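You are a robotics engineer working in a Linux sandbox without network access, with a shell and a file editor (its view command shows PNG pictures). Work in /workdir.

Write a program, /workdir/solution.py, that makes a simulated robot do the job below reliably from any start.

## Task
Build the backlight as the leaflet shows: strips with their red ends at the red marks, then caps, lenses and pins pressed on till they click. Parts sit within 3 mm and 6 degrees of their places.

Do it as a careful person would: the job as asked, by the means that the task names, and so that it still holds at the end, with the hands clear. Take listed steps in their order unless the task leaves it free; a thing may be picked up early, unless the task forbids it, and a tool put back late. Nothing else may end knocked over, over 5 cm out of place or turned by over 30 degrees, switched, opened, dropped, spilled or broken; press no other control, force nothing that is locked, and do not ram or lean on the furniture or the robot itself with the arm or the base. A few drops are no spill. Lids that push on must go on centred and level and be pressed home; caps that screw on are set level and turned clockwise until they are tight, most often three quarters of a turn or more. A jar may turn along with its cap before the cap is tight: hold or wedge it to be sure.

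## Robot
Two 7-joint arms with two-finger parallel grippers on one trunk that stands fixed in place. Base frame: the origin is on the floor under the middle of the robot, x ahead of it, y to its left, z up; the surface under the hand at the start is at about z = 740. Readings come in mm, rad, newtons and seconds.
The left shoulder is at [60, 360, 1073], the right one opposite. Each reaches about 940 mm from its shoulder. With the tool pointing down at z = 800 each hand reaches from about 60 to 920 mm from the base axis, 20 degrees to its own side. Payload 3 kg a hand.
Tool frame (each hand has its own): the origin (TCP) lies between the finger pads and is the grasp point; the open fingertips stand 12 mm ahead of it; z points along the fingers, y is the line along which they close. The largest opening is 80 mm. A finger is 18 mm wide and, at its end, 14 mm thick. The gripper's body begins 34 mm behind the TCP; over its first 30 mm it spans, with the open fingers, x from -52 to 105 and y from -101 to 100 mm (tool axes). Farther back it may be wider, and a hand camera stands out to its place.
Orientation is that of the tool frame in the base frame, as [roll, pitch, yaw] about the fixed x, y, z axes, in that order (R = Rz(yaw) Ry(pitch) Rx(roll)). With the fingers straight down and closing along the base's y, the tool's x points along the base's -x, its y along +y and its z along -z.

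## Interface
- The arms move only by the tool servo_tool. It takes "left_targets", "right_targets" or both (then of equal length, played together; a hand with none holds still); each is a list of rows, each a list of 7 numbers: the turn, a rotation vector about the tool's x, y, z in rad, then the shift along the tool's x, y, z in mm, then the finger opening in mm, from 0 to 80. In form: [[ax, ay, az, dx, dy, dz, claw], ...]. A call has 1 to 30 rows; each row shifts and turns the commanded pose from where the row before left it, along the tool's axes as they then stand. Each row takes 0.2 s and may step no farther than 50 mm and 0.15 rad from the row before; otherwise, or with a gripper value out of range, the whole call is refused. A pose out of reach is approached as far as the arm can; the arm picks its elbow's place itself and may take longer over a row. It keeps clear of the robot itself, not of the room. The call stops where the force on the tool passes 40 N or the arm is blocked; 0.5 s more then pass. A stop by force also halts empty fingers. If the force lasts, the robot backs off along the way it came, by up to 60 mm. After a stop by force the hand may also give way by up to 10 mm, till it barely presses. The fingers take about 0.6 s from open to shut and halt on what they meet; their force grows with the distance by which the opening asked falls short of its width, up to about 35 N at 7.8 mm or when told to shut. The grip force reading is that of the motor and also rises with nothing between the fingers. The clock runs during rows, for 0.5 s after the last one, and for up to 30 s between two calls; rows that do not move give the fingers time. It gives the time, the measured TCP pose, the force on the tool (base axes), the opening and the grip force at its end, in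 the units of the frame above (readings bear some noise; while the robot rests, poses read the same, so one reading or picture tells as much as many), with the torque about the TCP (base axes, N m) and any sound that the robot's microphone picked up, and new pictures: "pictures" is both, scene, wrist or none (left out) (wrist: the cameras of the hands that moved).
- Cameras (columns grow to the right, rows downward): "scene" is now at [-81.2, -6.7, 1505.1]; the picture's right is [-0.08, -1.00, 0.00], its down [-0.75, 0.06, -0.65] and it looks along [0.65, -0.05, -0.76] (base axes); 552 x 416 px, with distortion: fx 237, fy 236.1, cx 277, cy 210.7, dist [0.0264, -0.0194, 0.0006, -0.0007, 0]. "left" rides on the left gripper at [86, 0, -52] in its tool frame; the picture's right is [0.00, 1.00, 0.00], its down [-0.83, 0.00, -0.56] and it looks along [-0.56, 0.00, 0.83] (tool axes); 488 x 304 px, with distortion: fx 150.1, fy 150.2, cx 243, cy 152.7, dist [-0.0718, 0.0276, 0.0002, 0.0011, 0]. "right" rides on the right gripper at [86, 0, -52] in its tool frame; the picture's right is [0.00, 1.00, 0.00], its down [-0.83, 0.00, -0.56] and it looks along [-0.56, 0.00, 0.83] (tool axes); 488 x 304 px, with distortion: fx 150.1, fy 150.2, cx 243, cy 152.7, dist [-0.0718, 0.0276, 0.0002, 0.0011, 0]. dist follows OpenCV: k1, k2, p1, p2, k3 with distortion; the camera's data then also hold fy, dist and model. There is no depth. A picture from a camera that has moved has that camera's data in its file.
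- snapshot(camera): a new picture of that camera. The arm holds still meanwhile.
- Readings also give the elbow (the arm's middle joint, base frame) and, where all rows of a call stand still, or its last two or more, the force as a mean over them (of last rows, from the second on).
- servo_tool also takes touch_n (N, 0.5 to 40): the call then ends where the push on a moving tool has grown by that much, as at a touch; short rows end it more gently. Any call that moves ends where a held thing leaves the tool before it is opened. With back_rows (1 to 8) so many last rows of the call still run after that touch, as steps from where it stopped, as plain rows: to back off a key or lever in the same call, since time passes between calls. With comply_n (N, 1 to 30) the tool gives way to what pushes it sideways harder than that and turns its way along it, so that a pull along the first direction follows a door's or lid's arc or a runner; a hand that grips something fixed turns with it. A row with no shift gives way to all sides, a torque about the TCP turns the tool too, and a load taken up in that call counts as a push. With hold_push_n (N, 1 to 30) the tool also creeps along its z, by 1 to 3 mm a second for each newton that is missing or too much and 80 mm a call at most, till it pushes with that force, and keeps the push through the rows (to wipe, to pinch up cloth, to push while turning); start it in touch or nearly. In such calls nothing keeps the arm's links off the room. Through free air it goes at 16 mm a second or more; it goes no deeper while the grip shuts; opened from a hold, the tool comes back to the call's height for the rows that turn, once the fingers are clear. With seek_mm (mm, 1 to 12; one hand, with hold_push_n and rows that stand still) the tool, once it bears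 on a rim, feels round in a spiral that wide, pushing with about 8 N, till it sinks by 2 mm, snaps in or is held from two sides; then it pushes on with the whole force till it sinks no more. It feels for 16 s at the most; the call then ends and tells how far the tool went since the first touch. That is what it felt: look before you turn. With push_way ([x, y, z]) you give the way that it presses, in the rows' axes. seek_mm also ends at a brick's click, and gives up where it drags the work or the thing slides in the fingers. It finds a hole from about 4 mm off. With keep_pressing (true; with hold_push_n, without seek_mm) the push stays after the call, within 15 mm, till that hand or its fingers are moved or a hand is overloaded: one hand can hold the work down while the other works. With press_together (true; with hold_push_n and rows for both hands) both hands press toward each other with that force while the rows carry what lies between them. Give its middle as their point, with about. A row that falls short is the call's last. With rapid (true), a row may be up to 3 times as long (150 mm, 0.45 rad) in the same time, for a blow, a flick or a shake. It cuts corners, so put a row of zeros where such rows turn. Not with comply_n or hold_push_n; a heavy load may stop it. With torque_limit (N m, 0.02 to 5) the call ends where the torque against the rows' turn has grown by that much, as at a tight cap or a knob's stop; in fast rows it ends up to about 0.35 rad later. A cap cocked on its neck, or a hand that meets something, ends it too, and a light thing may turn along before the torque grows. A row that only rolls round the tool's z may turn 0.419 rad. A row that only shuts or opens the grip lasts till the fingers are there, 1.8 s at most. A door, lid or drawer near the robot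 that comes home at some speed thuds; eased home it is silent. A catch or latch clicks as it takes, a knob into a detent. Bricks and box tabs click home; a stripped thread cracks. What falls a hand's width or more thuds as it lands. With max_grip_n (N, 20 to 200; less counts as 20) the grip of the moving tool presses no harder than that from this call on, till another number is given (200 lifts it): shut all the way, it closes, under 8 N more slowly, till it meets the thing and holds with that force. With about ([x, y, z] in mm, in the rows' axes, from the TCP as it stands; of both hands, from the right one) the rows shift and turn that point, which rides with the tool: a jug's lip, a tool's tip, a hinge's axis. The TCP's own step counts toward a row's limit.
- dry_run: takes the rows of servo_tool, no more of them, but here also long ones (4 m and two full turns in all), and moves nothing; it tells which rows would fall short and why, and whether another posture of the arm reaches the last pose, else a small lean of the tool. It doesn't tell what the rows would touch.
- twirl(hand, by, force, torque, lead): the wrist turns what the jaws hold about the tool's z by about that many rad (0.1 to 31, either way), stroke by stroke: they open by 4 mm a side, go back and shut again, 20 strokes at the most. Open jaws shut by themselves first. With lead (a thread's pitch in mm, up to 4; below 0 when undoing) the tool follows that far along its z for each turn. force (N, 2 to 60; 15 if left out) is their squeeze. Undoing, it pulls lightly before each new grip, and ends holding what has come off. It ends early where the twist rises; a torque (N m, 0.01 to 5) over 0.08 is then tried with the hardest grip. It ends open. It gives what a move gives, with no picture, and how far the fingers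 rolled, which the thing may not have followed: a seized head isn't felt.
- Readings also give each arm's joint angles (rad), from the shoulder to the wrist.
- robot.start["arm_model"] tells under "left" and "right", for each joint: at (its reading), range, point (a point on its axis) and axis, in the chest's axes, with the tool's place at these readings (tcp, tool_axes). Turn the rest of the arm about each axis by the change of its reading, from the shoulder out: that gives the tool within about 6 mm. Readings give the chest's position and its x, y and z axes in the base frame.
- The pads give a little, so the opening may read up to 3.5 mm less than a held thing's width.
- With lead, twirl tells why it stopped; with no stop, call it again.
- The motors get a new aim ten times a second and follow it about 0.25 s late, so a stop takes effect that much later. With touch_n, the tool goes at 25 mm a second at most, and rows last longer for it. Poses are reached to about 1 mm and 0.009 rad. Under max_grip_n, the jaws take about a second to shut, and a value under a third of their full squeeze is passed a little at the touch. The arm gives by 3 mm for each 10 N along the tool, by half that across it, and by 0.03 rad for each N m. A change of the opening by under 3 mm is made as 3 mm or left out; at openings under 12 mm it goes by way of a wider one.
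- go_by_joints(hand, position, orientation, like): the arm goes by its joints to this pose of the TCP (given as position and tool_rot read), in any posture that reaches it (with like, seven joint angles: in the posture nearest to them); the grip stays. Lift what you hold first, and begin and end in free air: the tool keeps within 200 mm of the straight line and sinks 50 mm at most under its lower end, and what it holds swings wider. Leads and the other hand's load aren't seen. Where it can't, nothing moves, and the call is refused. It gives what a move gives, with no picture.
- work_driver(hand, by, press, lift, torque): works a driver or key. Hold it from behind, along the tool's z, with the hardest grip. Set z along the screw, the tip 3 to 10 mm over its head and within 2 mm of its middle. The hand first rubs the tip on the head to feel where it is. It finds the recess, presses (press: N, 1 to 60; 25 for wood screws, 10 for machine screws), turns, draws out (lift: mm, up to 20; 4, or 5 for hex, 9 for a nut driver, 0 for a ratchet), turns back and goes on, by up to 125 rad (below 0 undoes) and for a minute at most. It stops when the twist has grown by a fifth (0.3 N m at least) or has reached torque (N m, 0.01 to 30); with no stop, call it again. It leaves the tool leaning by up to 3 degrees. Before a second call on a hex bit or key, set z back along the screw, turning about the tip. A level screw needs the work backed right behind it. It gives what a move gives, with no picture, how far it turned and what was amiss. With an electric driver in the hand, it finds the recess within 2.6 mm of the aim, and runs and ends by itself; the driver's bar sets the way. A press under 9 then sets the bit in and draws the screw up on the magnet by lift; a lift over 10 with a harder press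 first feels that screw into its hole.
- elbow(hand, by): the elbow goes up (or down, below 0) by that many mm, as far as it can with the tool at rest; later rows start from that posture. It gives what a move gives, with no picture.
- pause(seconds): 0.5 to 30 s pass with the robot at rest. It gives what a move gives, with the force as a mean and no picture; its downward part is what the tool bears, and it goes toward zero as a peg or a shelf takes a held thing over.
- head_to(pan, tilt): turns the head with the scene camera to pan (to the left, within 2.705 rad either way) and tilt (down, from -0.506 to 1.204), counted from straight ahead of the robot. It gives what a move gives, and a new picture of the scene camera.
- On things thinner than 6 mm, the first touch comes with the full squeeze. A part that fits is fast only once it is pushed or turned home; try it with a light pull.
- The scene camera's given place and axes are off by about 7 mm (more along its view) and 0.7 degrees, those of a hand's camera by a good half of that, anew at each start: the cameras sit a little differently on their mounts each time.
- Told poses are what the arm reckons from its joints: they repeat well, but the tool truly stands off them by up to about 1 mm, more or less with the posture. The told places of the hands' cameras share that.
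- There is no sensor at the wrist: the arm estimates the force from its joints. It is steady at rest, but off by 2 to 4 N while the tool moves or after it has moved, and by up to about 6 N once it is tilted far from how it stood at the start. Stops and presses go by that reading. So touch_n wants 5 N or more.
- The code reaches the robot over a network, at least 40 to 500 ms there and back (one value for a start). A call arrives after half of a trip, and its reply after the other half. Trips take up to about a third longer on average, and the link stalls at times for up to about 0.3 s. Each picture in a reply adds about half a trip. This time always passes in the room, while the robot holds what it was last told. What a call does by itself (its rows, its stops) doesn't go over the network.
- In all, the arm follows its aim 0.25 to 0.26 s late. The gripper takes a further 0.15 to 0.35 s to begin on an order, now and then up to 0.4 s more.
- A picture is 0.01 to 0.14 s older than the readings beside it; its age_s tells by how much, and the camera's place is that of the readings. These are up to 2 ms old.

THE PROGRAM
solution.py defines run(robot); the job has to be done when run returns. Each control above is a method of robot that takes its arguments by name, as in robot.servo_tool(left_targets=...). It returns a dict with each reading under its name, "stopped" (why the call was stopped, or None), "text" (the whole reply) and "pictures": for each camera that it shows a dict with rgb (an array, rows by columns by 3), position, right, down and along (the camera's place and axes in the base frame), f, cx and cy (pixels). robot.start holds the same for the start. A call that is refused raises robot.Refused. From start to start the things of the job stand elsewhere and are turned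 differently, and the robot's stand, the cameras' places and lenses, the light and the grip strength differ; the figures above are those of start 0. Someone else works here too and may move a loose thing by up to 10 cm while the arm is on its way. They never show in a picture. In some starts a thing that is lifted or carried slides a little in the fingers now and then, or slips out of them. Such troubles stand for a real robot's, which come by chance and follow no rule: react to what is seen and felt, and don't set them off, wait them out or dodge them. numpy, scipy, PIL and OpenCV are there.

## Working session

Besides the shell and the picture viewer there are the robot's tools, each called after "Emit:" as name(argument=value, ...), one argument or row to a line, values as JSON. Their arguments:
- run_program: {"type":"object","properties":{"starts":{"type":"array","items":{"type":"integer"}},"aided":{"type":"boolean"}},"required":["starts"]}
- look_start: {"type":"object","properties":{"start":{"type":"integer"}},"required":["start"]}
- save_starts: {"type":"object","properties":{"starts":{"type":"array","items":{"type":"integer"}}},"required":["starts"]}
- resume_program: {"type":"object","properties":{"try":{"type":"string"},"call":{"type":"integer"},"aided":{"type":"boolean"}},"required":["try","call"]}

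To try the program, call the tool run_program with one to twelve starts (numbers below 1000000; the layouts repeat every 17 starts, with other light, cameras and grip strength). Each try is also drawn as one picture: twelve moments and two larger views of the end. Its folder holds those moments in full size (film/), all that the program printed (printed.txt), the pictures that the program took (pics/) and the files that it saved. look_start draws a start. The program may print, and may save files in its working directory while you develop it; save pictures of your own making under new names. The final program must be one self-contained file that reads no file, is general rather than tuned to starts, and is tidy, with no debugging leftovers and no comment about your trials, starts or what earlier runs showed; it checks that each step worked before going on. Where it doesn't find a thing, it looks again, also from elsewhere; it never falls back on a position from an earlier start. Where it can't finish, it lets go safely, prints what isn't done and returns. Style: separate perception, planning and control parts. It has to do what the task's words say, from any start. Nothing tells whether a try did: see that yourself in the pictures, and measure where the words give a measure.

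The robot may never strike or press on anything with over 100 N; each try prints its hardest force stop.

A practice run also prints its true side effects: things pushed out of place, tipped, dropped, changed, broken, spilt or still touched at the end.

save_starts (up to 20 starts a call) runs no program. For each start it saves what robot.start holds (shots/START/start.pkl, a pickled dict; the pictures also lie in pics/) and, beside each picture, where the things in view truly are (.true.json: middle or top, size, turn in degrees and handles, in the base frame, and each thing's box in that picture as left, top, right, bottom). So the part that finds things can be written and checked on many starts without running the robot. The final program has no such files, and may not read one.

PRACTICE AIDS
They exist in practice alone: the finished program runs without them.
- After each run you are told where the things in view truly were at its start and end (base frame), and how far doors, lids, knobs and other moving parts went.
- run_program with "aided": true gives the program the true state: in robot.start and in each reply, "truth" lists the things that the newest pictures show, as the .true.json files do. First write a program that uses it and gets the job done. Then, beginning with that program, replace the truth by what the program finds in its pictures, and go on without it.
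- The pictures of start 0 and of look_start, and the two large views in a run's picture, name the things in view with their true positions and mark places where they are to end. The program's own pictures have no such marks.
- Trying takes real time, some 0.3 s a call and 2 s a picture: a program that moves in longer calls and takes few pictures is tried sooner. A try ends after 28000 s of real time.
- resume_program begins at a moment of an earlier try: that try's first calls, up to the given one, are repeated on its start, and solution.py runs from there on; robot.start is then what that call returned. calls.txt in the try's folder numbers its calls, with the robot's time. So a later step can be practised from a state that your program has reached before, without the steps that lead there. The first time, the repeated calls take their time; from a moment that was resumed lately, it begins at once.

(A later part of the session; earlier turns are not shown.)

```bash
cd /workdir && cat src/c3_planner.py
```

```text
@dataclass
class Transfer:
    """How a thing is taken, how the tool will lean at the put, and whether that is at a seat.

    hold is the thing's frame in the tool's; spare is how much deeper than pick
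    the fingers should go if they find room.
    """
    side: str
    pick: Pose
    hold: Frame
    width: float
    opening: float
    put_lean: float
    seating: bool = True
    spare: float = 0.0


class Planner:
    """Chooses poses and routes that the arms can reach and that touch nothing."""

    YAWS = np.arange(0, 360, 15) * DEG
    LEAN_RANGE = (-50 * DEG, 35 * DEG)
    LEAN_OVER_HOLDER = 41 * DEG
    TRAVEL_HEIGHT = 46.0
    DETOUR_COST = 5.0
    PARKING = vec(380, 520, 220)
    STATIONS = ((690, 420), (660, 120), (420, 120), (430, 420))

    def __init__(self, scene, arms, without=None):
        self.scene, self.arms, self.without = scene, arms, without
        self.relief = Relief(scene.table, scene.pieces(without))
        self._hole_costs = {}

    def _turn_cost(self, side, yaw):
        pose = self.arms[side].pose
        return 0.2 * abs(yaw - pose.yaw) + (apart(pose.position, self.parking(side).position) < 20)

    def _pose(self, side, grip, target, yaw, lean):
        return Pose.placing(grip, target, self.arms[side].reach.wound(target, yaw), lean)

    def _effort(self, side, pose, opening, width=None):
        reach = self.arms[side].reach
        strain = reach.strain(pose)
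        across = (-reach.mirror * pose.frame([(0, 0, 0), (0, 0, -250)])[:, 1]).max()
        trespass = max(0.0, across - 120) / 100 + max(0.0, across - 280) / 20
        return strain + trespass + crowding(self.relief, pose, opening, width) if np.isfinite(strain) else strain

    # Ways and views

    def route(self, side, goal, load):
        """A safe way from where an arm stands to the goal, with load's points in its hand, or None."""
        arm = self.arms[side]
        points = np.vstack([BODY_POINTS, finger_points(round(arm.opening))[::3], load])

        def lifted(pose):
            return pose.raised(max(0.0, self.scene.table + self.TRAVEL_HEIGHT - pose.frame(points)[:, 2].min()))

        def safe(way):
            steps = [step for a, b in zip(way, way[1:]) for step in a.steps_to(b, 15, 0.1)]
            return all(arm.reach.strain(step, 1) < np.inf and self.relief.clears(step.frame(points), 6, 1.5)
                       for step in steps)

        ends = [lifted(arm.pose), lifted(goal)]
        for radii, leaning, rise in itertools.product(((900,), (640,), (540, 500), (450,)), (1, 0), (0, 70, 160)):
            first, last = (arm.reach.within(end, *radii).raised(rise) for end in ends)
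            vias = [first, lifted(replace(first, lean=leaning * first.lean)),
                    lifted(replace(last, lean=leaning * last.lean)), last]
            way = [ends[0], *vias, ends[1]]
            if safe(way):
                return way + [goal]
        return None

    def parking(self, side):
        """Where an arm is out of the other one's way."""
        return Pose(self.PARKING * (1, self.arms[side].reach.mirror, 1) + self.scene.table * UP, 0.0)

    def stations(self, side, turn):
        """Poses that overlook an arm's half of the table; each turn has other ones."""
        mirror = self.arms[side].reach.mirror
        shift, yaw = (55 * heading(2.4 * turn), 25 * DEG * np.sin(2 * turn)) if turn else (np.zeros(3), 0.0)
        poses = [self._pose(side, CAMERA, vec(x, mirror * y, self.scene.table + 280) + shift, mirror * yaw, -18 * DEG)
                 for x, y in self.STATIONS]
        choices = [[self.arms[side].reach.within(pose, radius) for radius in (900, 680, 640, 600)] for pose in poses]
        usable = [[pose for pose in choice if self._effort(side, pose, 40) < np.inf] for choice in choices]
        return [choice[0] for choice in usable if choice]

    def look(self, side, target, distance, slant=0.0, yaws=YAWS):
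        """The cost and the pose of a clear view of a point, from about that distance and angle off the vertical."""
        def ray(yaw, off):
            return heading(yaw) * np.sin(slant + off) - UP * np.cos(slant + off)

        def pose(yaw, off, aside, length):
            return self._pose(side, CAMERA, target - length * ray(yaw, off), yaw, slant + off + aside - CAMERA_TILT)

        def further_cost(choice):
            sight_line = target - np.arange(22, choice[3], 3)[:, None] * ray(*choice[:2])
            return self._effort(side, pose(*choice).raised(-12), 40) if self.relief.clears(sight_line, 3, 0) else np.inf

        candidates = [(self._turn_cost(side, self.arms[side].reach.wound(target, yaw)) + abs(off) / 8
                       + abs(aside - 12) / 20 + further * 4, (yaw, off * DEG, aside * DEG, distance * (1 + further)))
                      for yaw in yaws for off in (0, -12, 12, 24, 36) for aside in (0, 12, 24)
                      for further in (0, 0.2, 0.5)]
        cost, choice = cheapest(candidates, further_cost)
        return cost, choice and pose(*choice)

    def calibration_looks(self, side):
        """Views of the chassis from several sides and distances."""
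        chassis, reach = self.scene.chassis, self.arms[side].reach
        looks = [self.look(side, chassis((x, 0, FLOOR_HEIGHT)), distance, slant * DEG,
                           reach.outward(chassis.origin) + (reach.mirror * turn + vec(0, -15, 15)) * DEG)
                 for x, distance, slant, turn in ((0, 270, 4, 0), (-70, 170, 0, 45), (-70, 150, 24, 0),
                                                  (40, 170, 0, -30), (-60, 170, 0, -90))]
        return [pose for _, pose in looks if pose]

    def bench(self, near, room=45):
        """Free places on the table, each with a cost for its distance and for being close to the edge."""
        places = self.scene.bare_table * (1, 1, 0) + self.scene.table * UP
        places = places[self.relief.under(places, room) < self.scene.table + 1]
        return [(apart(place, near) / 120 + max(0, 120 - self.scene.inland(place)) / 40, place) for place in places]

    def probe(self, side):
        """A pose in which the shut fingertips would just touch a free place on the table, or None."""
        reach = self.arms[side].reach
        poses = [(cost, Pose(place + FINGER_TIP * UP, reach.outward(place)))
                 for cost, place in self.bench(self.scene.chassis.origin, 60)]
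        return cheapest(poses, lambda pose: self._effort(side, pose.raised(1), 0))[1]

    # Strips

    @staticmethod
    def _strip_grips():
        """The cost of each way of holding a strip, with its frame in the tool's, its width and the bite it lacks."""
        for turn, lean in itertools.product(vec(0, 180, 90, -90) * DEG, vec(0, -10, 10, -20, 20) * DEG):
            across = abs(np.sin(turn)) < 0.5
            if across:
                for offset, spare in itertools.product((0, -18, 18, -45, 45, -64, 64, -100, 100, 125), (0, 1.5, 3)):
                    tool = Pose(vec(offset, 0, 7.5 + spare), turn, lean)
                    yield (abs(lean) * 7 + abs(offset) / 30 + spare ** 2 * (0.6 + abs(offset) / 60),
                           tool.frame.inverse(), 2 * STRIP_HALF[1], spare)
            for spare in (0, 2):
                tool = Pose.placing(FINGER_TIP * UP, vec(PLUG[0], 0, 1 + spare + FINGER_HALF_WIDTH * abs(np.sin(lean))),
                                    turn, lean)
                yield (abs(lean) * 14 + 6 + spare, tool.frame.inverse(),
                       2 * PLUG_HALF_WIDTH if across else PLUG_SPAN[1] - PLUG_SPAN[0], spare)

    def strip_transfer(self, strip):
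        """The best way to take a strip, by its edges or its plug, that is to be laid on a bare rib, or None."""
        def further_cost(choice):
            side, hold, width, opening, _ = choice
            effort = self._effort(side, self.laying(side, hold, strip), opening, width)
            return effort + self.rib(side, hold, width)[0] if np.isfinite(effort) else effort

        _, choice = cheapest([(cost + gap_cost, (side, hold, width, width + 2 * gap, spare))
                              for side in self.arms for cost, hold, width, spare in self._strip_grips()
                              for gap_cost, gap in ((0, 7), (2, 3.5))], further_cost)
        if choice is None:
            return None
        side, hold, width, opening, spare = choice
        pick = self.laying(side, hold, strip)
        return Transfer(side, pick, hold, width, opening, pick.lean, spare=spare)

    def laying(self, side, hold, place):
        """The pose that brings a strip, held like that, to a place, as nearly as a level closing line allows."""
        tool = place @ hold.inverse()
        pose = Pose.near(tool, self.arms[side].reach.wound(tool.origin, bearing(tool.axes[:, 1]) - np.pi / 2))
        grip = hold.inverse()(FINGER_TIP * UP) * (1, 0, 0)
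        return Pose.placing(hold(grip), place(grip), pose.yaw, pose.lean)

    def rib(self, side, hold, width):
        """The cost of the best bare rib for a strip held like that, and its seat with the tool's pose.

        Far ribs come first, so that no strip is carried over a laid one.
        """
        chassis, rack = self.scene.chassis, self.scene.furniture.get("rack", self.scene.chassis)
        face = grid(np.arange(-STRIP_HALF[0], STRIP_HALF[0], 3), (-STRIP_HALF[1] - 2, STRIP_HALF[1] + 2), 0)
        seats = sorted((seat for seat in self.scene.open_seats(None)
                        if self.relief.clears(chassis(seat.point + face.reshape(-1, 3)), 0, 1)),
                       key=lambda seat: -apart(chassis(seat.point), rack.origin))
        candidates = [(0.5 * rank, (seat, self.laying(side, hold, chassis @ Frame(seat.point))))
                      for rank, seat in enumerate(seats)]
        return cheapest(candidates, lambda pair: 1.5 * self._effort(side, pair[1], width + 6, width))

    # Caps, lenses and pins

    def part_transfer(self, part):
        """The best way to bring a part to a seat, or else one step nearer to that, or None.

        What lies in the chassis is hard to make out, so it is not seated straight away.
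        """
        doubtful = part.upright and self.scene.over_chassis(part.centre)
        cost, transfer = (np.inf, None) if doubtful else self._transfer(part, True)
        if cost > self.DETOUR_COST:
            detour_cost, detour = self._transfer(part, False)
            if detour:
                detour_cost += self.place(detour.side, part, detour.hold, detour.put_lean)[0]
            if detour_cost + self.DETOUR_COST < cost:
                return detour
        return transfer

    def _handlings(self, part, advance):
        """The cost, yaw, pick lean and put lean of each way of handling a part.

        To advance is to seat an upright part, to stand up a lying one and to
        lay down an inverted one; else the part is only moved to a better place.
        """
        level = part.upright or part.inverted
        if part.upright or not advance:
            for yaw, lean in itertools.product(self.YAWS, (0, -10, 10, -20, 20, -30, 30)):
                skew = 0.0 if level else 3 * abs(np.sin(2 * yaw)) + 2 * abs(np.sin(yaw))
                yield abs(lean) / 8 + skew, yaw + part.yaw * (not level), lean * DEG, lean * DEG
            return
        turns = (itertools.product(self.YAWS, (np.pi / 2, -np.pi / 2)) if level
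                 else [(part.yaw, part.tilt), (part.yaw + np.pi, -part.tilt)])
        low, high = self.LEAN_RANGE
        for (yaw, turn), lean in itertools.product(turns, np.linspace(low, high, 18)):
            put_lean = np.clip(lean + turn, low, self.LEAN_OVER_HOLDER if part.kind is PIN else high)
            short = abs(lean + turn - put_lean) / DEG
            if short < (6 if part.kind is PIN else 11):
                yield short / 4 + abs(lean + put_lean) / (30 * DEG), yaw, lean, put_lean

    @staticmethod
    def _grips(part, yaw, lean, put_lean, seating):
        """The cost of some points of the tool at which a part's centre may be held, each with the width gripped."""
        turn = Frame(axes=Pose(np.zeros(3), yaw, lean).frame.axes.T @ part.frame.axes)
        hoops = turn(part.kind.hoops)
        put = Part.at(part.kind, Pose(np.zeros(3), 0, put_lean).frame @ turn)
        grips = []
        for x in (0, -1.5, 1.5, -3, 3, -5, 5, -7, 7):
            points = hoops[abs(hoops[:, 0] + x) < FINGER_HALF_WIDTH + 1]
            low, high = points[:, 1].min(), points[:, 1].max()
            contacts = [points[abs(points[:, 1] - extreme) < 0.13] for extreme in (low, high)]
            column = []
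            for z in np.arange(6, 15, 0.5):
                grip = vec(x, -(low + high) / 2, z)
                bite = min(pad_margin(grip + contact).max() for contact in contacts)
                room = part.clearance + tip_height(grip, lean)
                drop = max(0.0, 0.5 - put.clearance - tip_height(grip, put_lean))
                if bite > 1.8 and room > (1.3 if seating else 0.45) and drop < 5:
                    cost = (0.6 * max(0, 5 + 1.5 * seating - bite) + max(0, 3.5 - bite) + 0.03 * x * x
                            + 0.1 * abs(room - 3) + 0.6 * max(0, 1.5 - room) + 0.4 * drop + max(0, drop - 3.8))
                    column.append((cost, grip, round(high - low)))
            grips += [min(column, key=lambda entry: entry[0]), column[-1]] if column else []
        return grips

    def _transfer(self, part, advance):
        seating = advance and part.upright
        level = part.upright or part.inverted
        grips = functools.lru_cache(None)(lambda *angles: self._grips(part, *angles, seating))
        seat_cost = functools.lru_cache(None)(lambda side, lean, *grip: self.seat(side, part.kind, vec(*grip), lean)[0])
        candidates = []
        for side, (cost, yaw, lean, put_lean) in itertools.product(self.arms, self._handlings(part, advance)):
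            rough = self._pose(side, vec(0, 0, 10), part.centre, yaw, lean)
            if np.isfinite(self.arms[side].reach.strain(rough, 1)):
                if advance and part.kind is PIN and not seating:
                    cost += self._hole_cost(side, put_lean)
                candidates += [(cost + grip_cost + gap_cost + self._turn_cost(side, rough.yaw),
                                (side, yaw, lean, put_lean, grip, width, width + 2 * gap))
                               for grip_cost, grip, width in grips(0.0 if level else yaw, lean, put_lean)
                               for gap_cost, gap in ((0, 6), (1, 4), (3, 2.5))]

        def further_cost(choice):
            side, yaw, lean, put_lean, grip, width, opening = choice
            effort = self._effort(side, self._pose(side, grip, part.centre, yaw, lean), opening, width)
            return effort + seat_cost(side, put_lean, *grip) if seating and np.isfinite(effort) else effort

        cost, choice = cheapest(candidates, further_cost)
        if choice is None:
            return cost, None
        side, yaw, lean, put_lean, grip, width, opening = choice
        pick = self._pose(side, grip, part.centre, yaw, lean)
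        return cost, Transfer(side, pick, pick.frame.inverse() @ part.frame, width, opening, put_lean, seating)

    def drag(self, part):
        """How shut fingertips, set on top of a part, can draw it into the open: the side and both poses, or None."""
        floor, top = part.centre[2] - part.clearance, part.centre + part.clearance * UP
        grip, hoops = (FINGER_TIP + 1 - part.clearance) * UP, part.frame(part.kind.hoops)
        yaws = self.scene.chassis.yaw + self.YAWS
        openings = [round(np.ptp(hoops @ heading(yaw + np.pi / 2))) + 14 for yaw in yaws[:12]]
        shifts = []
        for direction, length in itertools.product(yaws, (10, 18, 28, 40)):
            path = part.centre + np.arange(4, length + 1, 2)[:, None] * heading(direction)
            if self.relief.under(path, round(part.kind.radius - 2)).max() < floor + 2.5:
                room = min(crowding(self.relief, Pose.placing(grip, path[-1], yaw), opening)
                           for yaw, opening in zip(yaws, openings))
                shifts.append((min(room + length / 15, 12 - length / 15), path[-1] - part.centre))
        touches = [(np.hypot(x, y) / 6, side, self._pose(side, vec(x, y, FINGER_TIP), top, yaw, 0.0))
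                   for side in self.arms for yaw in yaws for x in (0, -5, 5, -9, 9) for y in (0, -9, 9, -14, 14)]
        touches = [(cost + self._effort(side, pose, 0), side, pose) for cost, side, pose in touches]
        candidates = [(cost + shift_cost, (side, pose, pose.moved(shift)))
                      for cost, side, pose in touches for shift_cost, shift in shifts]
        return cheapest(candidates, lambda choice: max(self._effort(choice[0], step, 0)
                                                       for step in choice[1].steps_to(choice[2], 6, 1)))[1]

    def _effort_over(self, side, place, yaw, lean):
        """A rough measure for handling a part at a place."""
        return self._effort(side, self._pose(side, FINGER_TIP * UP, place + 8 * UP, yaw, lean), 30)

    def _hole_cost(self, side, lean):
        if (side, lean) not in self._hole_costs:
            efforts = [self._effort_over(side, hole, yaw, lean)
                       for hole in self.scene.free_holes() for yaw in self.YAWS]
            self._hole_costs[side, lean] = min(efforts, default=np.inf)
        return self._hole_costs[side, lean]

    def seat(self, side, kind, grip, lean, seats=None):
        """The cost of the best open seat for a part held like that, and that seat with the tool's pose."""
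        chassis = self.scene.chassis
        seats = seats or [seat for seat in self.scene.open_seats(kind)
                          if self.scene.is_free(chassis(seat.point), kind, self.without)]
        candidates = []
        for seat, yaw in itertools.product(seats, self.YAWS):
            pose = self._pose(side, grip, chassis(seat.point), yaw, lean)
            poor_view = (abs(chassis.inverse()(pose.frame(CAMERA))[:2]) - (90, 50)).clip(0).sum() / 60
            candidates.append((poor_view + self._turn_cost(side, pose.yaw), (seat, pose)))
        return cheapest(candidates, lambda pair: 1.5 * self._effort(side, pair[1], round(2 * kind.radius + 8)))

    def over_seat(self, side, seat):
        """A pose with the fingertips on top of a seat's part, or None."""
        choices = [self.seat(side, seat.kind, (FINGER_TIP + seat.kind.half_height) * UP, lean * DEG, [seat])[1]
                   for lean in (0, 15, -15)]
        return next((choice[1] for choice in choices if choice), None)

    def pressing(self, side, top):
        """A pose, turned like the arm's and as upright as may be, with the fingertips' lowest edge on a point."""
        def leaning(lean):
            edge = vec(np.clip(lean / (5 * DEG), -1, 1) * (FINGER_HALF_WIDTH - 1), 0, FINGER_TIP)
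            return Pose.placing(edge, top, arm.pose.yaw, lean)

        arm = self.arms[side]
        return min((leaning(share * arm.pose.lean) for share in (1, 0.5, 0)),
                   key=lambda pose: arm.reach.strain(pose.raised(15)) + abs(pose.lean) / (5 * DEG))

    def place(self, side, part, hold, lean):
        """The cost of the place from which a part is best taken on, and that place with the tool's pose.

        An upright pin goes into a hole of the holder, all else onto the table.
        """
        put = Part.at(part.kind, Pose(np.zeros(3), 0, lean).frame @ hold)
        height = max(put.clearance, 0.5 - tip_height(hold.origin, lean))
        places = ([(0.0, hole) for hole in self.scene.free_holes()] if part.kind is PIN and put.upright
                  else self.bench(part.centre))
        low, high = self.LEAN_RANGE

        @functools.lru_cache(None)
        def onward_cost(taker, next_lean):
            if put.upright:
                cramped = 15 + apart(self.arms[taker].reach.shoulder, self.scene.chassis.origin) / 100
                return min(cramped, *(self.seat(taker, part.kind, z * UP, next_lean)[0] + z - 10 for z in (10, 12)))
            return self._hole_cost(taker, self.LEAN_OVER_HOLDER if next_lean < 0 else low) if part.kind is PIN else 0.0

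        @functools.lru_cache(None)
        def next_cost(index, top_toward):
            if put.upright:
                ways = itertools.product(self.YAWS[::3], vec(0, -10, 20, -20) * DEG)
            elif put.inverted:
                ways = itertools.product(self.YAWS[::3], (low, high))
            else:
                ways = [(top_toward, low), (top_toward + np.pi, high)]
            return min(onward_cost(taker, way[1]) + self._effort_over(taker, places[index][1], *way)
                       + 2 * (taker != side) for way in ways for taker in self.arms)

        def pose_at(index, yaw):
            pose = self._pose(side, hold.origin, places[index][1] + height * UP, yaw, lean)
            if part.kind is PIN and put.upright:
                return pose.moved((places[index][1] - (pose.frame @ hold)(PEG_TIP)) * (1, 1, 0))
            return pose

        def further_cost(choice):
            index, yaw = choice
            effort = self._effort(side, pose_at(index, yaw), 32)
            top_toward = 0.0 if put.upright or put.inverted else yaw + put.yaw
            return effort + next_cost(index, top_toward) if np.isfinite(effort) else effort

        candidates = [(cost + 0.5 * self._turn_cost(side, self.arms[side].reach.wound(place, yaw)), (index, yaw))
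                      for index, (cost, place) in enumerate(places) for yaw in self.YAWS]
        cost, choice = cheapest(candidates, further_cost)
        return cost, choice and (places[choice[0]][1], pose_at(*choice))
```

```bash
cd /workdir && cat src/e_job.py
```

```text
# =============================================================================
# The job
# =============================================================================

class Job:
    """Works through the leaflet's steps; after a setback it takes stock and goes on."""

    STAGES = (None, CAP, LENS, PIN)
    PATIENCE = 11
    HOVER = 22.0
    CLOSE_LOOK = 125.0

    def __init__(self, robot):
        self.scene = Scene()
        self.arms = {side: Arm(robot, side) for side in ("left", "right")}
        self.surveys = 0
        self.attempts = []

    def build(self):
        if self.persevere(self.get_ready, lambda: all(arm.optics.calibrated for arm in self.arms.values())):
            all(self.finish_stage(kind) for kind in self.STAGES)

    def persevere(self, step, done, limit=PATIENCE):
        """Repeats a step until done() holds, taking stock after each setback; returns whether it came to hold."""
        setbacks, upset = 0, False
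        for _ in range(3 * limit):
            if done() or setbacks > limit:
                break
            try:
                if upset:
                    self.take_stock()
                upset = False
                step()
            except TROUBLES as setback:
                print(f"Trying again: {setback}.")
                setbacks, upset = setbacks + 1, True
                self.get_clear()
        return done()

    def finish_stage(self, kind):
        for _ in range(3):
            while self.scene.open_seats(kind):
                count = len(self.scene.open_seats(kind))
                if not self.persevere(lambda: self.advance(kind), lambda: len(self.scene.open_seats(kind)) < count):
                    return False
            if self.confirm(kind):
                return True
        return False

    def advance(self, kind):
        """One pick, unless a hand is loaded already, and one put."""
        if not any(arm.load for arm in self.arms.values()):
            if kind:
                self.fetch_part(kind)
            else:
                self.fetch_strip()
        for arm in self.arms.values():
            if arm.load and not arm.load.transfer.seating:
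                self.set_down(arm)
            elif arm.load and arm.load.part:
                self.seat_part(arm)
            elif arm.load:
                self.lay_strip(arm)

    # Getting about

    def plan(self, without=None):
        return Planner(self.scene, self.arms, without)

    def way(self, arm, goal):
        """A route to the goal, with the other arm out of the way."""
        for other in self.arms.values():
            if other is not arm:
                self.park(other)
        return self.route(arm, goal)

    def route(self, arm, goal):
        load = arm.load_points
        if arm.load and not arm.load.part:
            load = np.vstack([load, load + 15 * UP])
        route = goal and self.plan().route(arm.side, goal, load)
        if not route:
            raise Setback(f"the {arm.side} arm finds no way")
        return route

    def park(self, arm):
        parking = self.plan().parking(arm.side)
        if np.linalg.norm(arm.pose.position - parking.position) > 20:
            arm.travel(self.route(arm, parking))

    def look_at(self, arm, point, distance=CLOSE_LOOK, slant=0.0, yaws=Planner.YAWS):
        _, pose = self.plan().look(arm.side, point, distance, slant, yaws)
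        return arm.look(self.way(arm, pose))

    def nearest_arm(self, point):
        plan = self.plan()
        return min(self.arms.values(), key=lambda arm: plan.look(arm.side, point, self.CLOSE_LOOK)[0]
                   + apart(point, arm.reach.shoulder) / 100)

    def get_clear(self):
        """Lifts the hands out of the work."""
        for arm in self.arms.values():
            with contextlib.suppress(Setback):
                if arm.pose.position[2] < self.scene.table + 120:
                    arm.rise(45)
                    arm.move(arm.reach.within(arm.pose, 640), rest=1)

    def wind_up(self):
        """Lets go of what is still held, clears the hands and tells what isn't done."""
        for step in (self.let_go, self.park):
            for arm in self.arms.values():
                try:
                    step(arm)
                except TROUBLES as setback:
                    print(f"While clearing up: {setback}.")
                    self.get_clear()
        undone = [str(seat) for seat in self.scene.seats if not seat.filled]
        print("Not done: " + ", ".join(undone) if undone else "The backlight is built.")

    def let_go(self, arm):
        """Puts a load back where it came from."""
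        if arm.load:
            transfer = arm.load.transfer
            arm.travel(self.way(arm, transfer.pick.raised(self.HOVER)))
            arm.lower(transfer.pick, beyond=1)
            arm.release(transfer.opening)

    # Taking stock

    def overlook(self, arm):
        return [arm.look(self.way(arm, pose), claw=None if arm.load else 30)
                for pose in self.plan().stations(arm.side, self.surveys)]

    def take_stock(self):
        """Surveys the whole table, each time from other places; returns each arm's views."""
        views = {}
        for side, arm in self.arms.items():
            views[side] = self.overlook(arm)
            if not arm.optics.calibrated:
                balance_colours(views[side], self.scene.table)
        self.surveys += 1
        self.scene.survey(views["left"] + views["right"])
        if "chassis" not in self.scene.furniture:
            raise Setback("the chassis is not in sight")
        return views

    def get_ready(self):
        """Finds everything, feels for the table's height and calibrates the hand cameras on the chassis."""
        views = self.take_stock()
        self.feel_table(self.arms["right"])
        for side in ("right", "left"):
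            arm = self.arms[side]
            views[side] += [arm.look(self.way(arm, pose), claw=50) for pose in self.plan().calibration_looks(side)]
            chassis = calibrate(views[side], Frame.level((*self.scene.chassis.origin[:2], self.scene.table),
                                                         self.scene.chassis.yaw))
            if chassis is None:
                raise Setback(f"the {side} camera's views of the chassis don't agree")
        self.scene.survey(views["left"] + views["right"])

    def feel_table(self, arm):
        touch = self.plan().probe(arm.side)
        arm.travel(self.way(arm, touch and touch.raised(25)), claw=13)
        height = arm.lower(touch, beyond=15, pace=2)
        arm.rise(30)
        if abs(height) > 14:
            raise Setback("the table is not where it was expected")
        self.scene.table += height

    def track_chassis(self, view):
        """The chassis' frame, from a view that shows much of it."""
        chassis = self.scene.track_chassis(view, 18)
        if chassis is None:
            raise Setback("the chassis is not where it was")
        return chassis

    def hover(self, arm, pose):
        """Goes to a pose over the chassis; returns the view from there and the chassis' frame as this arm sees it."""
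        view = arm.look(self.way(arm, pose))
        chassis = self.scene.track_chassis(view)
        if chassis is None:
            chassis = self.track_chassis(self.look_at(arm, self.scene.chassis.origin, 200))
            view = arm.look(self.way(arm, pose))
        return view, chassis

    def confirm(self, kind):
        """Looks over the seats of one kind; those that two views show to be empty count as open again."""
        seats = [seat for seat in self.scene.seats if seat.kind is kind]
        unseen, suspects = list(seats), []

        def look():
            again = unseen[0] in suspects
            point = self.scene.chassis(unseen[0].point * (1 if again else (0.8, 0.5, 1)))
            view = self.look_at(self.nearest_arm(point), point, 160 if again else 200)
            self.track_chassis(view)
            for seat in [seat for seat in unseen if apart(self.scene.chassis(seat.point), view.camera.origin) < 170]:
                filled = self.scene.shows_filled(view, seat)
                if filled or filled is not None and seat in suspects:
                    seat.filled = bool(filled)
                    unseen.remove(seat)
                elif filled is not None:
                    suspects.append(seat)

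        self.persevere(look, lambda: not unseen, 3)
        return all(seat.filled for seat in seats)

    def tried(self, point):
        return sum(apart(point, other) < 15 for other in self.attempts)

    # Strips

    def choose_strip(self):
        """The strip to take next, with the way to take it; what lies on top or over the chassis goes first."""
        def rank(strip):
            in_the_way = self.scene.over_chassis(strip(np.vstack(STRIP_PIECES))).any()
            return (self.tried(strip.origin) + 3 * self.scene.buried(strip) - 2 * in_the_way,
                    apart(strip.origin, self.scene.chassis.origin))

        for strip in sorted(self.scene.strips, key=rank):
            transfer = self.plan(strip).strip_transfer(strip)
            if transfer:
                return strip, transfer
        raise Setback("no strip that can be taken is in sight")

    def fetch_strip(self):
        strip, transfer = self.choose_strip()
        self.attempts.append(strip.origin)
        arm = self.arms[transfer.side]
        view = arm.look(self.way(arm, transfer.pick.raised(30)), claw=transfer.opening)
        seen = fit_strip([view], strip, (3, 3, 1, 0.02, 0.01, 0.02))
        if seen is None:
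            raise Setback("a strip is not where it was")
        transfer.pick = self.plan().laying(arm.side, transfer.hold, seen)
        arm.take(None, transfer)
        self.scene.forget(strip)

    def aim_strip(self, arm, view, place):
        """The pose that brings the strip in the hand, as a view shows it, to a place."""
        hold = strip_in_hand(view, arm.load.hold)
        if hold is None:
            self.let_go(arm)
            raise Setback("the strip has shifted in the hand")
        arm.load.hold = hold
        return self.plan().laying(arm.side, hold, place)

    def lay_strip(self, arm):
        width = arm.load.transfer.width
        _, choice = self.plan().rib(arm.side, arm.load.hold, width)
        if choice is None:
            self.let_go(arm)
            raise Setback("no rib can be reached with the strip")
        seat, put = choice
        view, chassis = self.hover(arm, put.raised(50))
        view = arm.look([self.aim_strip(arm, view, chassis @ Frame(seat.point)).raised(20)])
        chassis = self.scene.track_chassis(view) or chassis
        put = self.aim_strip(arm, view, chassis @ Frame(seat.point))
        if arm.feel_in(put, ON_STUDS) is None:
            raise Setback("the strip did not go over its studs")
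        arm.ease_off()
        arm.release(width + 6)
        view = self.look_at(arm, self.scene.chassis(seat.point), 170)
        seat.filled = True
        self.track_chassis(view)
        if not self.scene.shows_filled(view, seat):
            seat.filled = False
            raise Setback("the strip does not lie flat on its rib")

    # Caps, lenses and pins

    def choose_part(self, kind):
        """The most promising part; from afar a lens and a pin may be taken for each other."""
        def doubt(part):
            return (self.tried(part.centre) + 1.5 * (part.kind is not kind) + 0.5 * (not part.upright)
                    + self.scene.over_chassis(part.centre) + 2 * (part.quality < 0.7))

        parts = [part for part in self.scene.parts if part.kind is kind
                 or CAP not in (kind, part.kind) and not self.tried(part.centre)]
        if not parts:
            raise Setback(f"no loose {kind.name} is in sight")
        return min(parts, key=lambda part: (doubt(part), apart(part.centre, self.scene.chassis.origin)))

    def examine(self, views, part):
        """Replaces a part in the scene by what these close views show."""
        self.scene.forget(part)
        ground = self.scene.ground()
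        views = [view for view in views if view.overlooks(part, ground)] or views
        sightings = self.scene.identify(views, part, 6)
        best, latest = max(sighting.part.quality for sighting in sightings), sightings[-1].part.quality
        sightings = [sighting for sighting in sightings if sighting.part.quality > max(0.35, best / 2)]
        doubtful = len(sightings) < len(views) and best < 0.8 and not self.scene.over_chassis(part.centre)
        gone = (latest < 0.1 and views[-1].sees(part.centre + ring(6, 0, 6)).all()
                and not self.scene.over_chassis(part.centre, 30))
        if not sightings or doubtful or gone:
            raise Setback(f"a {part.kind.name} is not where it was")
        part = self.scene.settle(sightings, ground)
        self.scene.parts.append(part)
        return part

    def inspect(self, arm, part):
        """Looks closely at a part and its neighbours; returns the part, or None if it is gone, and the views."""
        views = [self.look_at(arm, part.centre)]
        if self.scene.over_chassis(part.centre, 25):
            self.scene.track_chassis(views[0])
        self.scene.review(views[0], part.centre, 50)
        near = [other for other in self.scene.parts
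                if (other.kind is CAP) == (part.kind is CAP) and apart(other.centre, part.centre) < 30]
        if not near:
            return None, views
        part = min(near, key=lambda other: apart(other.centre, part.centre))
        if not (part.upright or part.inverted) or self.scene.over_chassis(part.centre):
            yaws = part.yaw + (np.pi / 2 if part.kind is PIN else 0) + vec(0, -20, 20, 180, 160, 200) * DEG
            plan = self.plan()
            pose = (plan.look(arm.side, part.centre, 110, 30 * DEG, yaws)[1]
                    or plan.look(arm.side, part.centre, 110, 30 * DEG)[1])
            if pose:
                views.append(arm.look(self.way(arm, pose)))
                part = self.examine(views, part)
        return part, views

    def fetch_part(self, kind):
        part = self.choose_part(kind)
        self.attempts.append(part.centre)
        part, views = self.inspect(self.nearest_arm(part.centre), part)
        for _ in range(3):
            if part is None or part.kind is not kind or self.press_home(part):
                return
            transfer = self.plan(part).part_transfer(part)
            if transfer is None:
                self.draw_out(part)
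                return
            arm, planned = self.arms[transfer.side], part
            if views[0].optics is not arm.optics:
                views = [self.look_at(arm, part.centre)]
            hover = arm.look(self.way(arm, transfer.pick.raised(self.HOVER)), claw=transfer.opening)
            part = self.examine(views + [hover], part)
            if (part.kind is kind and np.linalg.norm(part.centre - planned.centre) < 2
                    and part.frame.axis @ planned.frame.axis > np.cos(8 * DEG)):
                break
            views.append(hover)
        else:
            raise Setback(f"the views of a {kind.name} don't agree")
        transfer.pick = transfer.pick.moved(part.centre - planned.centre)
        arm.take(part, transfer)
        self.scene.forget(part)
        if self.scene.over_chassis(part.centre):
            self.lift_out(arm, self.scene.chassis_in(hover))
        self.attempts = [point for point in self.attempts if apart(point, part.centre) > 15]

    def lift_out(self, arm, chassis):
        """Lifts a part out of the chassis, which is light; puts it back if the chassis comes along."""
        part, transfer = arm.load.part, arm.load.transfer
        if part.kind is PIN and not self.scene.ground().clears(part.frame([SPIKE_TIP]), 1, 0):
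            arm.move(arm.pose.moved(-4 * heading(part.yaw)), pace=4)
        now = self.scene.chassis_in(arm.look([arm.pose.raised(self.HOVER)]))
        if chassis and not (now and np.linalg.norm(now.origin - chassis.origin) < 5):
            arm.lower(transfer.pick)
            arm.release(transfer.opening)
            raise Setback(f"the chassis came along with a {part.kind.name}")

    def draw_out(self, part):
        """Moves a part that the fingers can't get round."""
        choice = self.plan(part).drag(part)
        if choice is None:
            raise Setback(f"a {part.kind.name} can't be taken")
        side, start, end = choice
        arm = self.arms[side]
        arm.travel(self.way(arm, start.raised(self.HOVER)), claw=0)
        arm.drag(start, end)
        part.centre = part.centre + 0.7 * (end.position - start.position)

    def press_home(self, part):
        """Presses a part that was left standing on its seat; returns whether it is home now."""
        seat = self.scene.seat_under(part)
        if seat is None:
            return False
        arm = self.nearest_arm(part.centre)
        put = self.plan(part).over_seat(arm.side, seat)
        _, chassis = self.hover(arm, put and put.raised(self.HOVER + 10))
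        arm.clicked = False
        seat.filled = self.press_from_above(arm, part.kind, chassis(seat.point))
        if seat.filled:
            self.scene.forget(part)
        return seat.filled

    def seat_part(self, arm):
        part, grip, transfer = arm.load.part, arm.load.hold.origin, arm.load.transfer
        _, choice = self.plan().seat(arm.side, part.kind, grip, transfer.put_lean)
        if choice is None:
            transfer.seating = False
            raise Setback(f"no seat can be reached with the {part.kind.name}")
        seat, put = choice
        transfer.seating = False
        place = self.scene.locate(*self.hover(arm, put.raised(self.HOVER)), seat)
        if place is None:
            raise Setback(f"the seat of the {seat} is covered")
        put = arm.feel_in(Pose.placing(grip, place, put.yaw, put.lean), ON_SEAT[part.kind])
        if put is None:
            raise Setback(f"the {part.kind.name} did not go onto its seat")
        arm.press(ON_SEAT[part.kind].push, put.raised(-0.8))
        arm.ease_off()
        centre = arm.tool(grip) - arm.height_over(put) * UP
        arm.release(transfer.width + 8)
        seat.filled = arm.clicked or self.press_from_above(arm, part.kind, centre)
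        if not seat.filled:
            raise Setback(f"the {part.kind.name} did not click")

    def press_from_above(self, arm, kind, centre):
        """Presses a part home with the fingertips, which stay apart for a pin's spike; returns whether it is home."""
        home = self.plan().pressing(arm.side, centre + kind.half_height * UP)
        arm.travel([home.raised(self.HOVER)], claw=8.5 if kind is PIN else 0)
        arm.lower(home)
        arm.press(45, home.raised(-3))
        all_the_way = arm.force[2] > 35 and abs(arm.height_over(home)) < 0.6
        arm.ease_off()
        arm.rise(30)
        if all_the_way and not arm.clicked:
            print(f"No click was heard, but the {kind.name} sits at its full depth.")
        return arm.clicked or all_the_way

    def set_down(self, arm):
        """Puts a part down in its new attitude, on a place that a look has shown to be free."""
        part, transfer = arm.load.part, arm.load.transfer
        _, choice = self.plan().place(arm.side, part, arm.load.hold, transfer.put_lean)
        if choice is None:
            self.let_go(arm)
            raise Setback(f"there is no place for the {part.kind.name}")
        place, put = choice
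        view = self.look_at(arm, place)
        self.scene.review(view, place, 50)
        in_holder = place[2] > self.scene.table + 1
        seen = find_hole(view, place) if in_holder else place
        if seen is None or not (in_holder or is_table(view.colours(place + ring(15, 0))).mean() > 0.7):
            raise Setback(f"the place for the {part.kind.name} is not free")
        put = put.moved(seen - place)
        arm.travel(self.way(arm, put.raised(self.HOVER)))
        if not in_holder:
            arm.lower(put, beyond=0.5)
        elif arm.feel_in(put, IN_HOLDER) is None:
            self.let_go(arm)
            raise Setback("the pin did not go into the holder")
        placed = Part.at(part.kind, arm.tool @ arm.load.hold)
        placed.centre = seen + placed.clearance * UP
        arm.release(transfer.width + 12)
        self.scene.parts.append(placed)
        self.scene.half_turned = placed if part.inverted and not placed.inverted else None


def run(robot):
    job = Job(robot)
    try:
        job.build()
    except Exception as error:
        print(f"Giving up: {error!r}.")
    job.wind_up()
```

```bash
cd /workdir && cat src/d_arm.py src/c1_reach.py src/c2_relief.py
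```

```text
# =============================================================================
# Control
# =============================================================================

class Setback(Exception):
    """A step did not work; the job takes stock and tries again."""


# A picture that can't be made sense of counts as a setback, too.
TROUBLES = (Setback, ValueError, LookupError, cv2.error)


@dataclass(frozen=True)
class Fitting:
    """How a load is felt into its place, in tries that lie stride apart.

    It has found the way in once force has sunk it to entry above the place,
    or by give below a touch close to that.  push then presses it home.
    """
    entry: float
    force: float
    stride: float
    give: float = np.inf
    push: float = 0.0


ON_STUDS = Fitting(2.0, 9, 0.9)
IN_HOLDER = Fitting(3.3, 5, 1.4)
ON_SEAT = {CAP: Fitting(3.0, 13, 1.2, push=27), LENS: Fitting(2.2, 13, 1.2, push=27),
           PIN: Fitting(4.8, 14, 1.2, give=0.45, push=21)}


@dataclass
class Load:
    """What a hand holds: a strip (part None) or a part, with its frame in the tool's."""
    part: Part
    hold: Frame
    transfer: Transfer

    @property
    def points(self):
        return self.hold(np.vstack(self.part.kind.pieces if self.part else STRIP_PIECES))


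class Arm:
    """One arm: turns routes of poses into rows and keeps its latest readings."""

    LONGEST_ROW = 47.0
    WIDEST_TURN = 0.14
    SETTLING_ROWS = 3
    PRESS_STEP, GIVE_SIDEWAYS, OUTWARD_CREEP = 2.0, 0.08, 0.08
    SEARCH = ((0, 0), (1, 0), (-1, 0), (0, 1), (0, -1), (2, 0), (-2, 0), (1, 1), (-1, -1), (1, -1), (-1, 1))

    def __init__(self, robot, side):
        self.robot, self.side = robot, side
        self.optics, self.reach = Optics(), Reach(robot.start, side)
        self.reading = robot.start
        self.claw = min(self.opening, 80.0)
        self.load = None
        self.clicked = False
        self._start_afresh()

    @property
    def tool(self):
        turn = Rotation.from_euler("xyz", self.reading[f"{self.side}_tool_rot"])
        return Frame(self.reading[f"{self.side}_position"], turn.as_matrix())

    @property
    def opening(self):
        return float(self.reading[f"{self.side}_opening"])

    @property
    def force(self):
        return vec(*self.reading[f"{self.side}_contact_force"])

    @property
    def stands(self):
        """Where the tool is, as against where it was sent."""
        return Pose.near(self.tool, self.pose.yaw)

    @property
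    def load_points(self):
        return self.load.points if self.load else np.zeros((0, 3))

    def _start_afresh(self):
        """After a stop, the next rows start from where the tool stands."""
        self.aim = self.tool
        roll = self.reach.mirror * self.reading[f"{self.side}_joint angles"][6]
        self.pose = Pose.near(self.aim, self.reach.outward(self.aim.origin) + roll)

    def _order(self, control, **arguments):
        try:
            self.reading = control(**arguments)
        except self.robot.Refused as refusal:
            self._start_afresh()
            raise Setback(f"an order to the {self.side} arm was refused: {refusal}") from refusal

    def move(self, *route, claw=None, pace=LONGEST_ROW, rest=0, pictures=None, **options):
        """Follows the route and then rests for some rows; returns why it stopped, or None."""
        self.claw = self.claw if claw is None else float(np.clip(claw, 0, 80))
        steps, here = [], self.pose
        for goal in route:
            if not np.allclose([*goal.position, goal.yaw, goal.lean], [*here.position, here.yaw, here.lean],
                               rtol=0, atol=1e-4):
                steps += here.steps_to(goal, pace, self.WIDEST_TURN)
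                here = goal
        steps += [None] * max(rest, not steps)
        for first in range(0, len(steps), 30):
            rows = []
            for pose in steps[first:first + 30]:
                row = Frame() if pose is None else self.aim.inverse() @ pose.frame
                rows.append([*Rotation.from_matrix(row.axes).as_rotvec().tolist(), *row.origin.tolist(), self.claw])
                if pose is not None:
                    self.aim, self.pose = pose.frame, pose
            if pictures and first + 30 >= len(steps):
                options["pictures"] = pictures
            self._order(self.robot.servo_tool, **{f"{self.side}_targets": rows}, **options)
            stopped = self.reading["stopped"] or ("out of reach" if "out of reach" in self.reading["text"] else None)
            heard = str(self.reading.get("heard"))
            self.clicked = (self.clicked or "snap" in heard or "click" in heard) and "pop" not in heard
            if stopped:
                self._start_afresh()
            if self.load and self.opening < 3:
                self.load = None
                raise Setback(f"the {self.side} hand lost its load")
            if stopped:
                return stopped
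        return None

    def travel(self, route, **options):
        """Follows a route through free air and makes sure that the tool has arrived."""
        for _ in range(3):
            if len(route) > 1 and self.reach.swivel(self.tool, self.reading[f"{self.side}_elbow"]) > 25 * DEG:
                self._order(self.robot.elbow, hand=self.side, by=300)
            stopped = self.move(*route, rest=self.SETTLING_ROWS, **options)
            if stopped and stopped != "out of reach":
                raise Setback(f"the {self.side} arm stopped on its way: {stopped}")
            miss = route[-1].frame.inverse() @ self.tool
            if np.linalg.norm(miss.origin) < 2.5 and Rotation.from_matrix(miss.axes).magnitude() < 0.025:
                return
            if np.linalg.norm(miss.origin) > 25:
                break
            self.move(rest=self.SETTLING_ROWS)
            self._start_afresh()
            route = route[-1:]
        raise Setback(f"the {self.side} arm did not arrive")

    def look(self, route, **options):
        """Follows a route and returns the hand camera's view from its end."""
        self.travel(route, pictures="wrist", **options)
        pictures = self.reading["pictures"]
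        if self.side not in pictures:
            pictures = self.robot.snapshot(camera=self.side)["pictures"]
        return View(pictures[self.side], self.optics, self.tool, self.opening, self.load_points)

    def rise(self, height):
        """Goes straight up, out of any touch."""
        self.move(self.pose.raised(height), pace=20, rest=self.SETTLING_ROWS)
        self._start_afresh()

    def lower(self, goal, beyond=0.0, pace=4.0):
        """Goes down to the goal, or that far beyond it, unless it touches first.

        The way is corrected by what the tool now stands off its aim, and ends
        in a straight descent.  Returns how far above the goal the tool ends.
        """
        stands = self.stands
        aim = Pose(goal.position + self.pose.position - stands.position,
                   goal.yaw + self.pose.yaw - stands.yaw, goal.lean + self.pose.lean - stands.lean)
        above = aim.raised(0.7 * max(0.0, self.pose.position[2] - aim.position[2]))
        stopped = self.move(above, aim.raised(-beyond), pace=pace, rest=1, touch_n=6)
        # The force reading drifts while the tool moves, so an early stop is tried once more.
        if stopped and self.height_over(goal) > 3:
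            self.move(self.pose.raised(-self.height_over(goal) - beyond), pace=0.75 * pace, rest=1, touch_n=6)
        return self.height_over(goal)

    def height_over(self, pose):
        return self.tool.origin[2] - pose.position[2]

    def take(self, part, transfer):
        """From above the pick, goes down and shuts the fingers on a part or a strip."""
        if self.lower(transfer.pick, transfer.spare) > 2:
            raise Setback("the fingers met something on their way down")
        hold = Frame(self.tool.inverse()(transfer.pick.position) * (1, 0, 1)) @ transfer.hold
        self.move(claw=0, rest=2)
        if not (transfer.width - 4.5 if transfer.seating else 3) < self.opening < transfer.width + 1:
            self.release(transfer.opening)
            raise Setback("the fingers did not find what was seen")
        self.load = Load(part, hold, transfer)

    def release(self, opening):
        self.load = None
        self.move(claw=opening, rest=1)
        self.rise(30)

    def press(self, force, floor):
        """From a touch, presses straight down until it clicks, the push has that force or the tool is at floor.

        The arm tends outward as it presses, so it is held back and gives way to what it feels from the side.
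        """
        inward = -self.OUTWARD_CREEP * heading(self.reach.outward(self.pose.position))
        for _ in range(14):
            if self.clicked or self.force[2] >= force or self.height_over(floor) < 0:
                return
            aside = self.GIVE_SIDEWAYS * self.force * (1, 1, 0)
            if self.move(self.pose.moved(self.PRESS_STEP * (inward - UP) + aside)):
                return

    def ease_off(self):
        """Takes back the push."""
        self.move(self.stands, pace=8, rest=1)

    def drag(self, start, end):
        """From above start, sets the fingertips on a part and draws it along."""
        self.lower(start, beyond=4)
        self.move(self.pose.moved(end.position - start.position), pace=4, rest=1, hold_push_n=6)
        self.rise(30)

    def feel_in(self, put, fitting):
        """Sets the load down at put and round about it; returns the pose at which it went in, or None."""
        self.clicked = False
        for x, y in self.SEARCH:
            goal = put.moved(fitting.stride * rotation(0, 0, put.yaw) @ vec(x, y, 0))
            touch = min(self.lower(goal, beyond=1), fitting.entry + 2)
            sunk = goal.raised(max(fitting.entry, touch - fitting.give))
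            self.press(fitting.force, sunk)
            if self.clicked or self.height_over(sunk) < 0:
                return goal
            self.ease_off()
            self.rise(6)
        return None


# =============================================================================
# Planning
# =============================================================================

class Reach:
    """An arm's kinematics with the elbow up, as far as planning needs them."""

    UPPER_ARM, FOREARM, FOREARM_KINK = 326.6, 392.8, 12.1 * DEG
    WRIST_TO_TCP, WRIST_OFFSET = 207.0, 88.0
    SPAN = (270.0, 711.0)
    ROLL = (-3.45, 1.88)

    def __init__(self, start, side):
        self.mirror = 1 if side == "left" else -1
        self.shoulder = vec(*start["chest position"]) + start["arm_model"][side]["point"][0]

    def outward(self, point):
        return bearing(point - self.shoulder)

    def swivel(self, tool, elbow):
        """How far the elbow has swung away from its highest place."""
        arm = unit(tool.origin - self.WRIST_TO_TCP * tool.axis - self.shoulder)
        aside = unit(np.cross(UP, arm))
        return abs(np.arctan2((elbow - self.shoulder) @ aside, (elbow - self.shoulder) @ np.cross(arm, aside)))

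    def wound(self, point, yaw):
        """The winding of a yaw that the wrist can have at that point."""
        middle = self.outward(point) + self.mirror * sum(self.ROLL) / 2
        return middle + wrap(yaw - middle)

    def within(self, pose, farthest, nearest=0.0):
        """The pose moved toward the shoulder or away from it until it lies between those radii."""
        radius = apart(pose.position, self.shoulder)
        return pose.moved((np.clip(radius, nearest, farthest) - radius) * heading(self.outward(pose.position)))

    def strain(self, pose, slack=0.0):
        """0 for an easy pose, rising toward the arm's limits, and infinite beyond them.

        The limits keep a margin, which a slack of 1 uses up.
        """
        tool = pose.frame
        flange = tool.origin - self.WRIST_TO_TCP * tool.axis - self.shoulder
        forearm = unit(flange)
        for _ in range(4):
            offset = unit(forearm - (forearm @ tool.axis) * tool.axis)
            wrist = flange - self.WRIST_OFFSET * offset
            span = np.linalg.norm(wrist)
            sag = np.arccos(np.clip((self.FOREARM ** 2 + span ** 2 - self.UPPER_ARM ** 2)
                                    / (2 * self.FOREARM * span), -1, 1))
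            pitch = np.arcsin(wrist[2] / span) - sag - self.FOREARM_KINK
            forearm = np.cos(pitch) * heading(bearing(wrist)) + np.sin(pitch) * UP
        bend = np.arccos(forearm @ tool.axis)
        twist = abs(wrap(np.arctan2(offset @ np.cross(UP, heading(bearing(wrist))), offset @ heading(bearing(wrist)))))
        winding = pose.yaw - bearing(wrist)
        roll = self.mirror * (winding + wrap(bearing(-offset @ tool.axes) - winding))
        if not (self.SPAN[0] - 10 * slack < span < self.SPAN[1] + 7 * slack
                and self.ROLL[0] - 0.15 * slack < roll < self.ROLL[1] + 0.15 * slack
                and bend > (12 - 4 * slack) * DEG and twist < (82 + 6 * slack) * DEG):
            return np.inf
        return (max(0, span - 670) / 40) ** 2 + max(0, 30 * DEG - bend) / (10 * DEG) + max(0, twist - 1.0) / 0.3


def skin(low, high, spacing):
    """Points on the surface of a box."""
    axes = [np.linspace(a, b, int(np.ceil((b - a) / spacing)) + 1) for a, b in zip(low, high)]
    points = np.stack(np.meshgrid(*axes), -1).reshape(-1, 3)
    return points[((points == low) | (points == high)).any(1)]


@functools.lru_cache
def finger_points(opening):
    return np.vstack([skin(low, high, 2.0 if high[2] > 0 else 4.0) for low, high in finger_boxes(opening)])


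BODY_POINTS = np.vstack(
    [skin(*PALM_BOX, 7.0), skin((-52, -22, -70), (-32, 22, -44.5), 6.0)]
    + [np.linspace((x, -23, z), (x, 23, z), 8) for a, b in zip(CAMERA_PROFILE, CAMERA_PROFILE[1:])
       for x, z in np.linspace(a, b, 6)]
    + [ring(62, z, 24) for z in range(-100, -300, -20)])


def tip_height(grip, lean):
    """How far the lowest corner of the fingertips lies above a point of the tool."""
    return (grip[2] - FINGER_TIP) * np.cos(lean) + grip[0] * np.sin(lean) - FINGER_HALF_WIDTH * abs(np.sin(lean))


def pad_margin(points):
    """How far inside the pads' rim points of the tool lie."""
    return np.minimum(FINGER_HALF_WIDTH - abs(points[:, 0]), FINGER_TIP - points[:, 2])


def crowding(relief, pose, opening, width=None):
    """0 where the gripper has plenty of room, more where it has less, infinite where it would touch.

    With width, the fingers must also be free to shut that far.
    """
    tool = pose.frame
    body = tool(BODY_POINTS)
    below = relief.under(body, 7)
    if (body[:, 2] - below >= np.where(below > relief.table + 1, 5, 2)).all() and (
            width is None or relief.clears(tool(finger_points(width + 2)), 0, 0.4)):
        fingers = tool(finger_points(opening))
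        for penalty, room in ((0.0, 5), (1.0, 3), (2.5, 2), (5.0, 1)):
            if relief.clears(fingers, room, 0.4):
                return penalty
    return np.inf


def cheapest(candidates, further_cost):
    """The best of some (cost, item) pairs, where further_cost(item) is slow and never negative."""
    best = (np.inf, None)
    for cost, item in sorted(candidates, key=lambda pair: pair[0]):
        if cost >= best[0]:
            break
        best = min(best, (cost + further_cost(item), item), key=lambda pair: pair[0])
    return best
```

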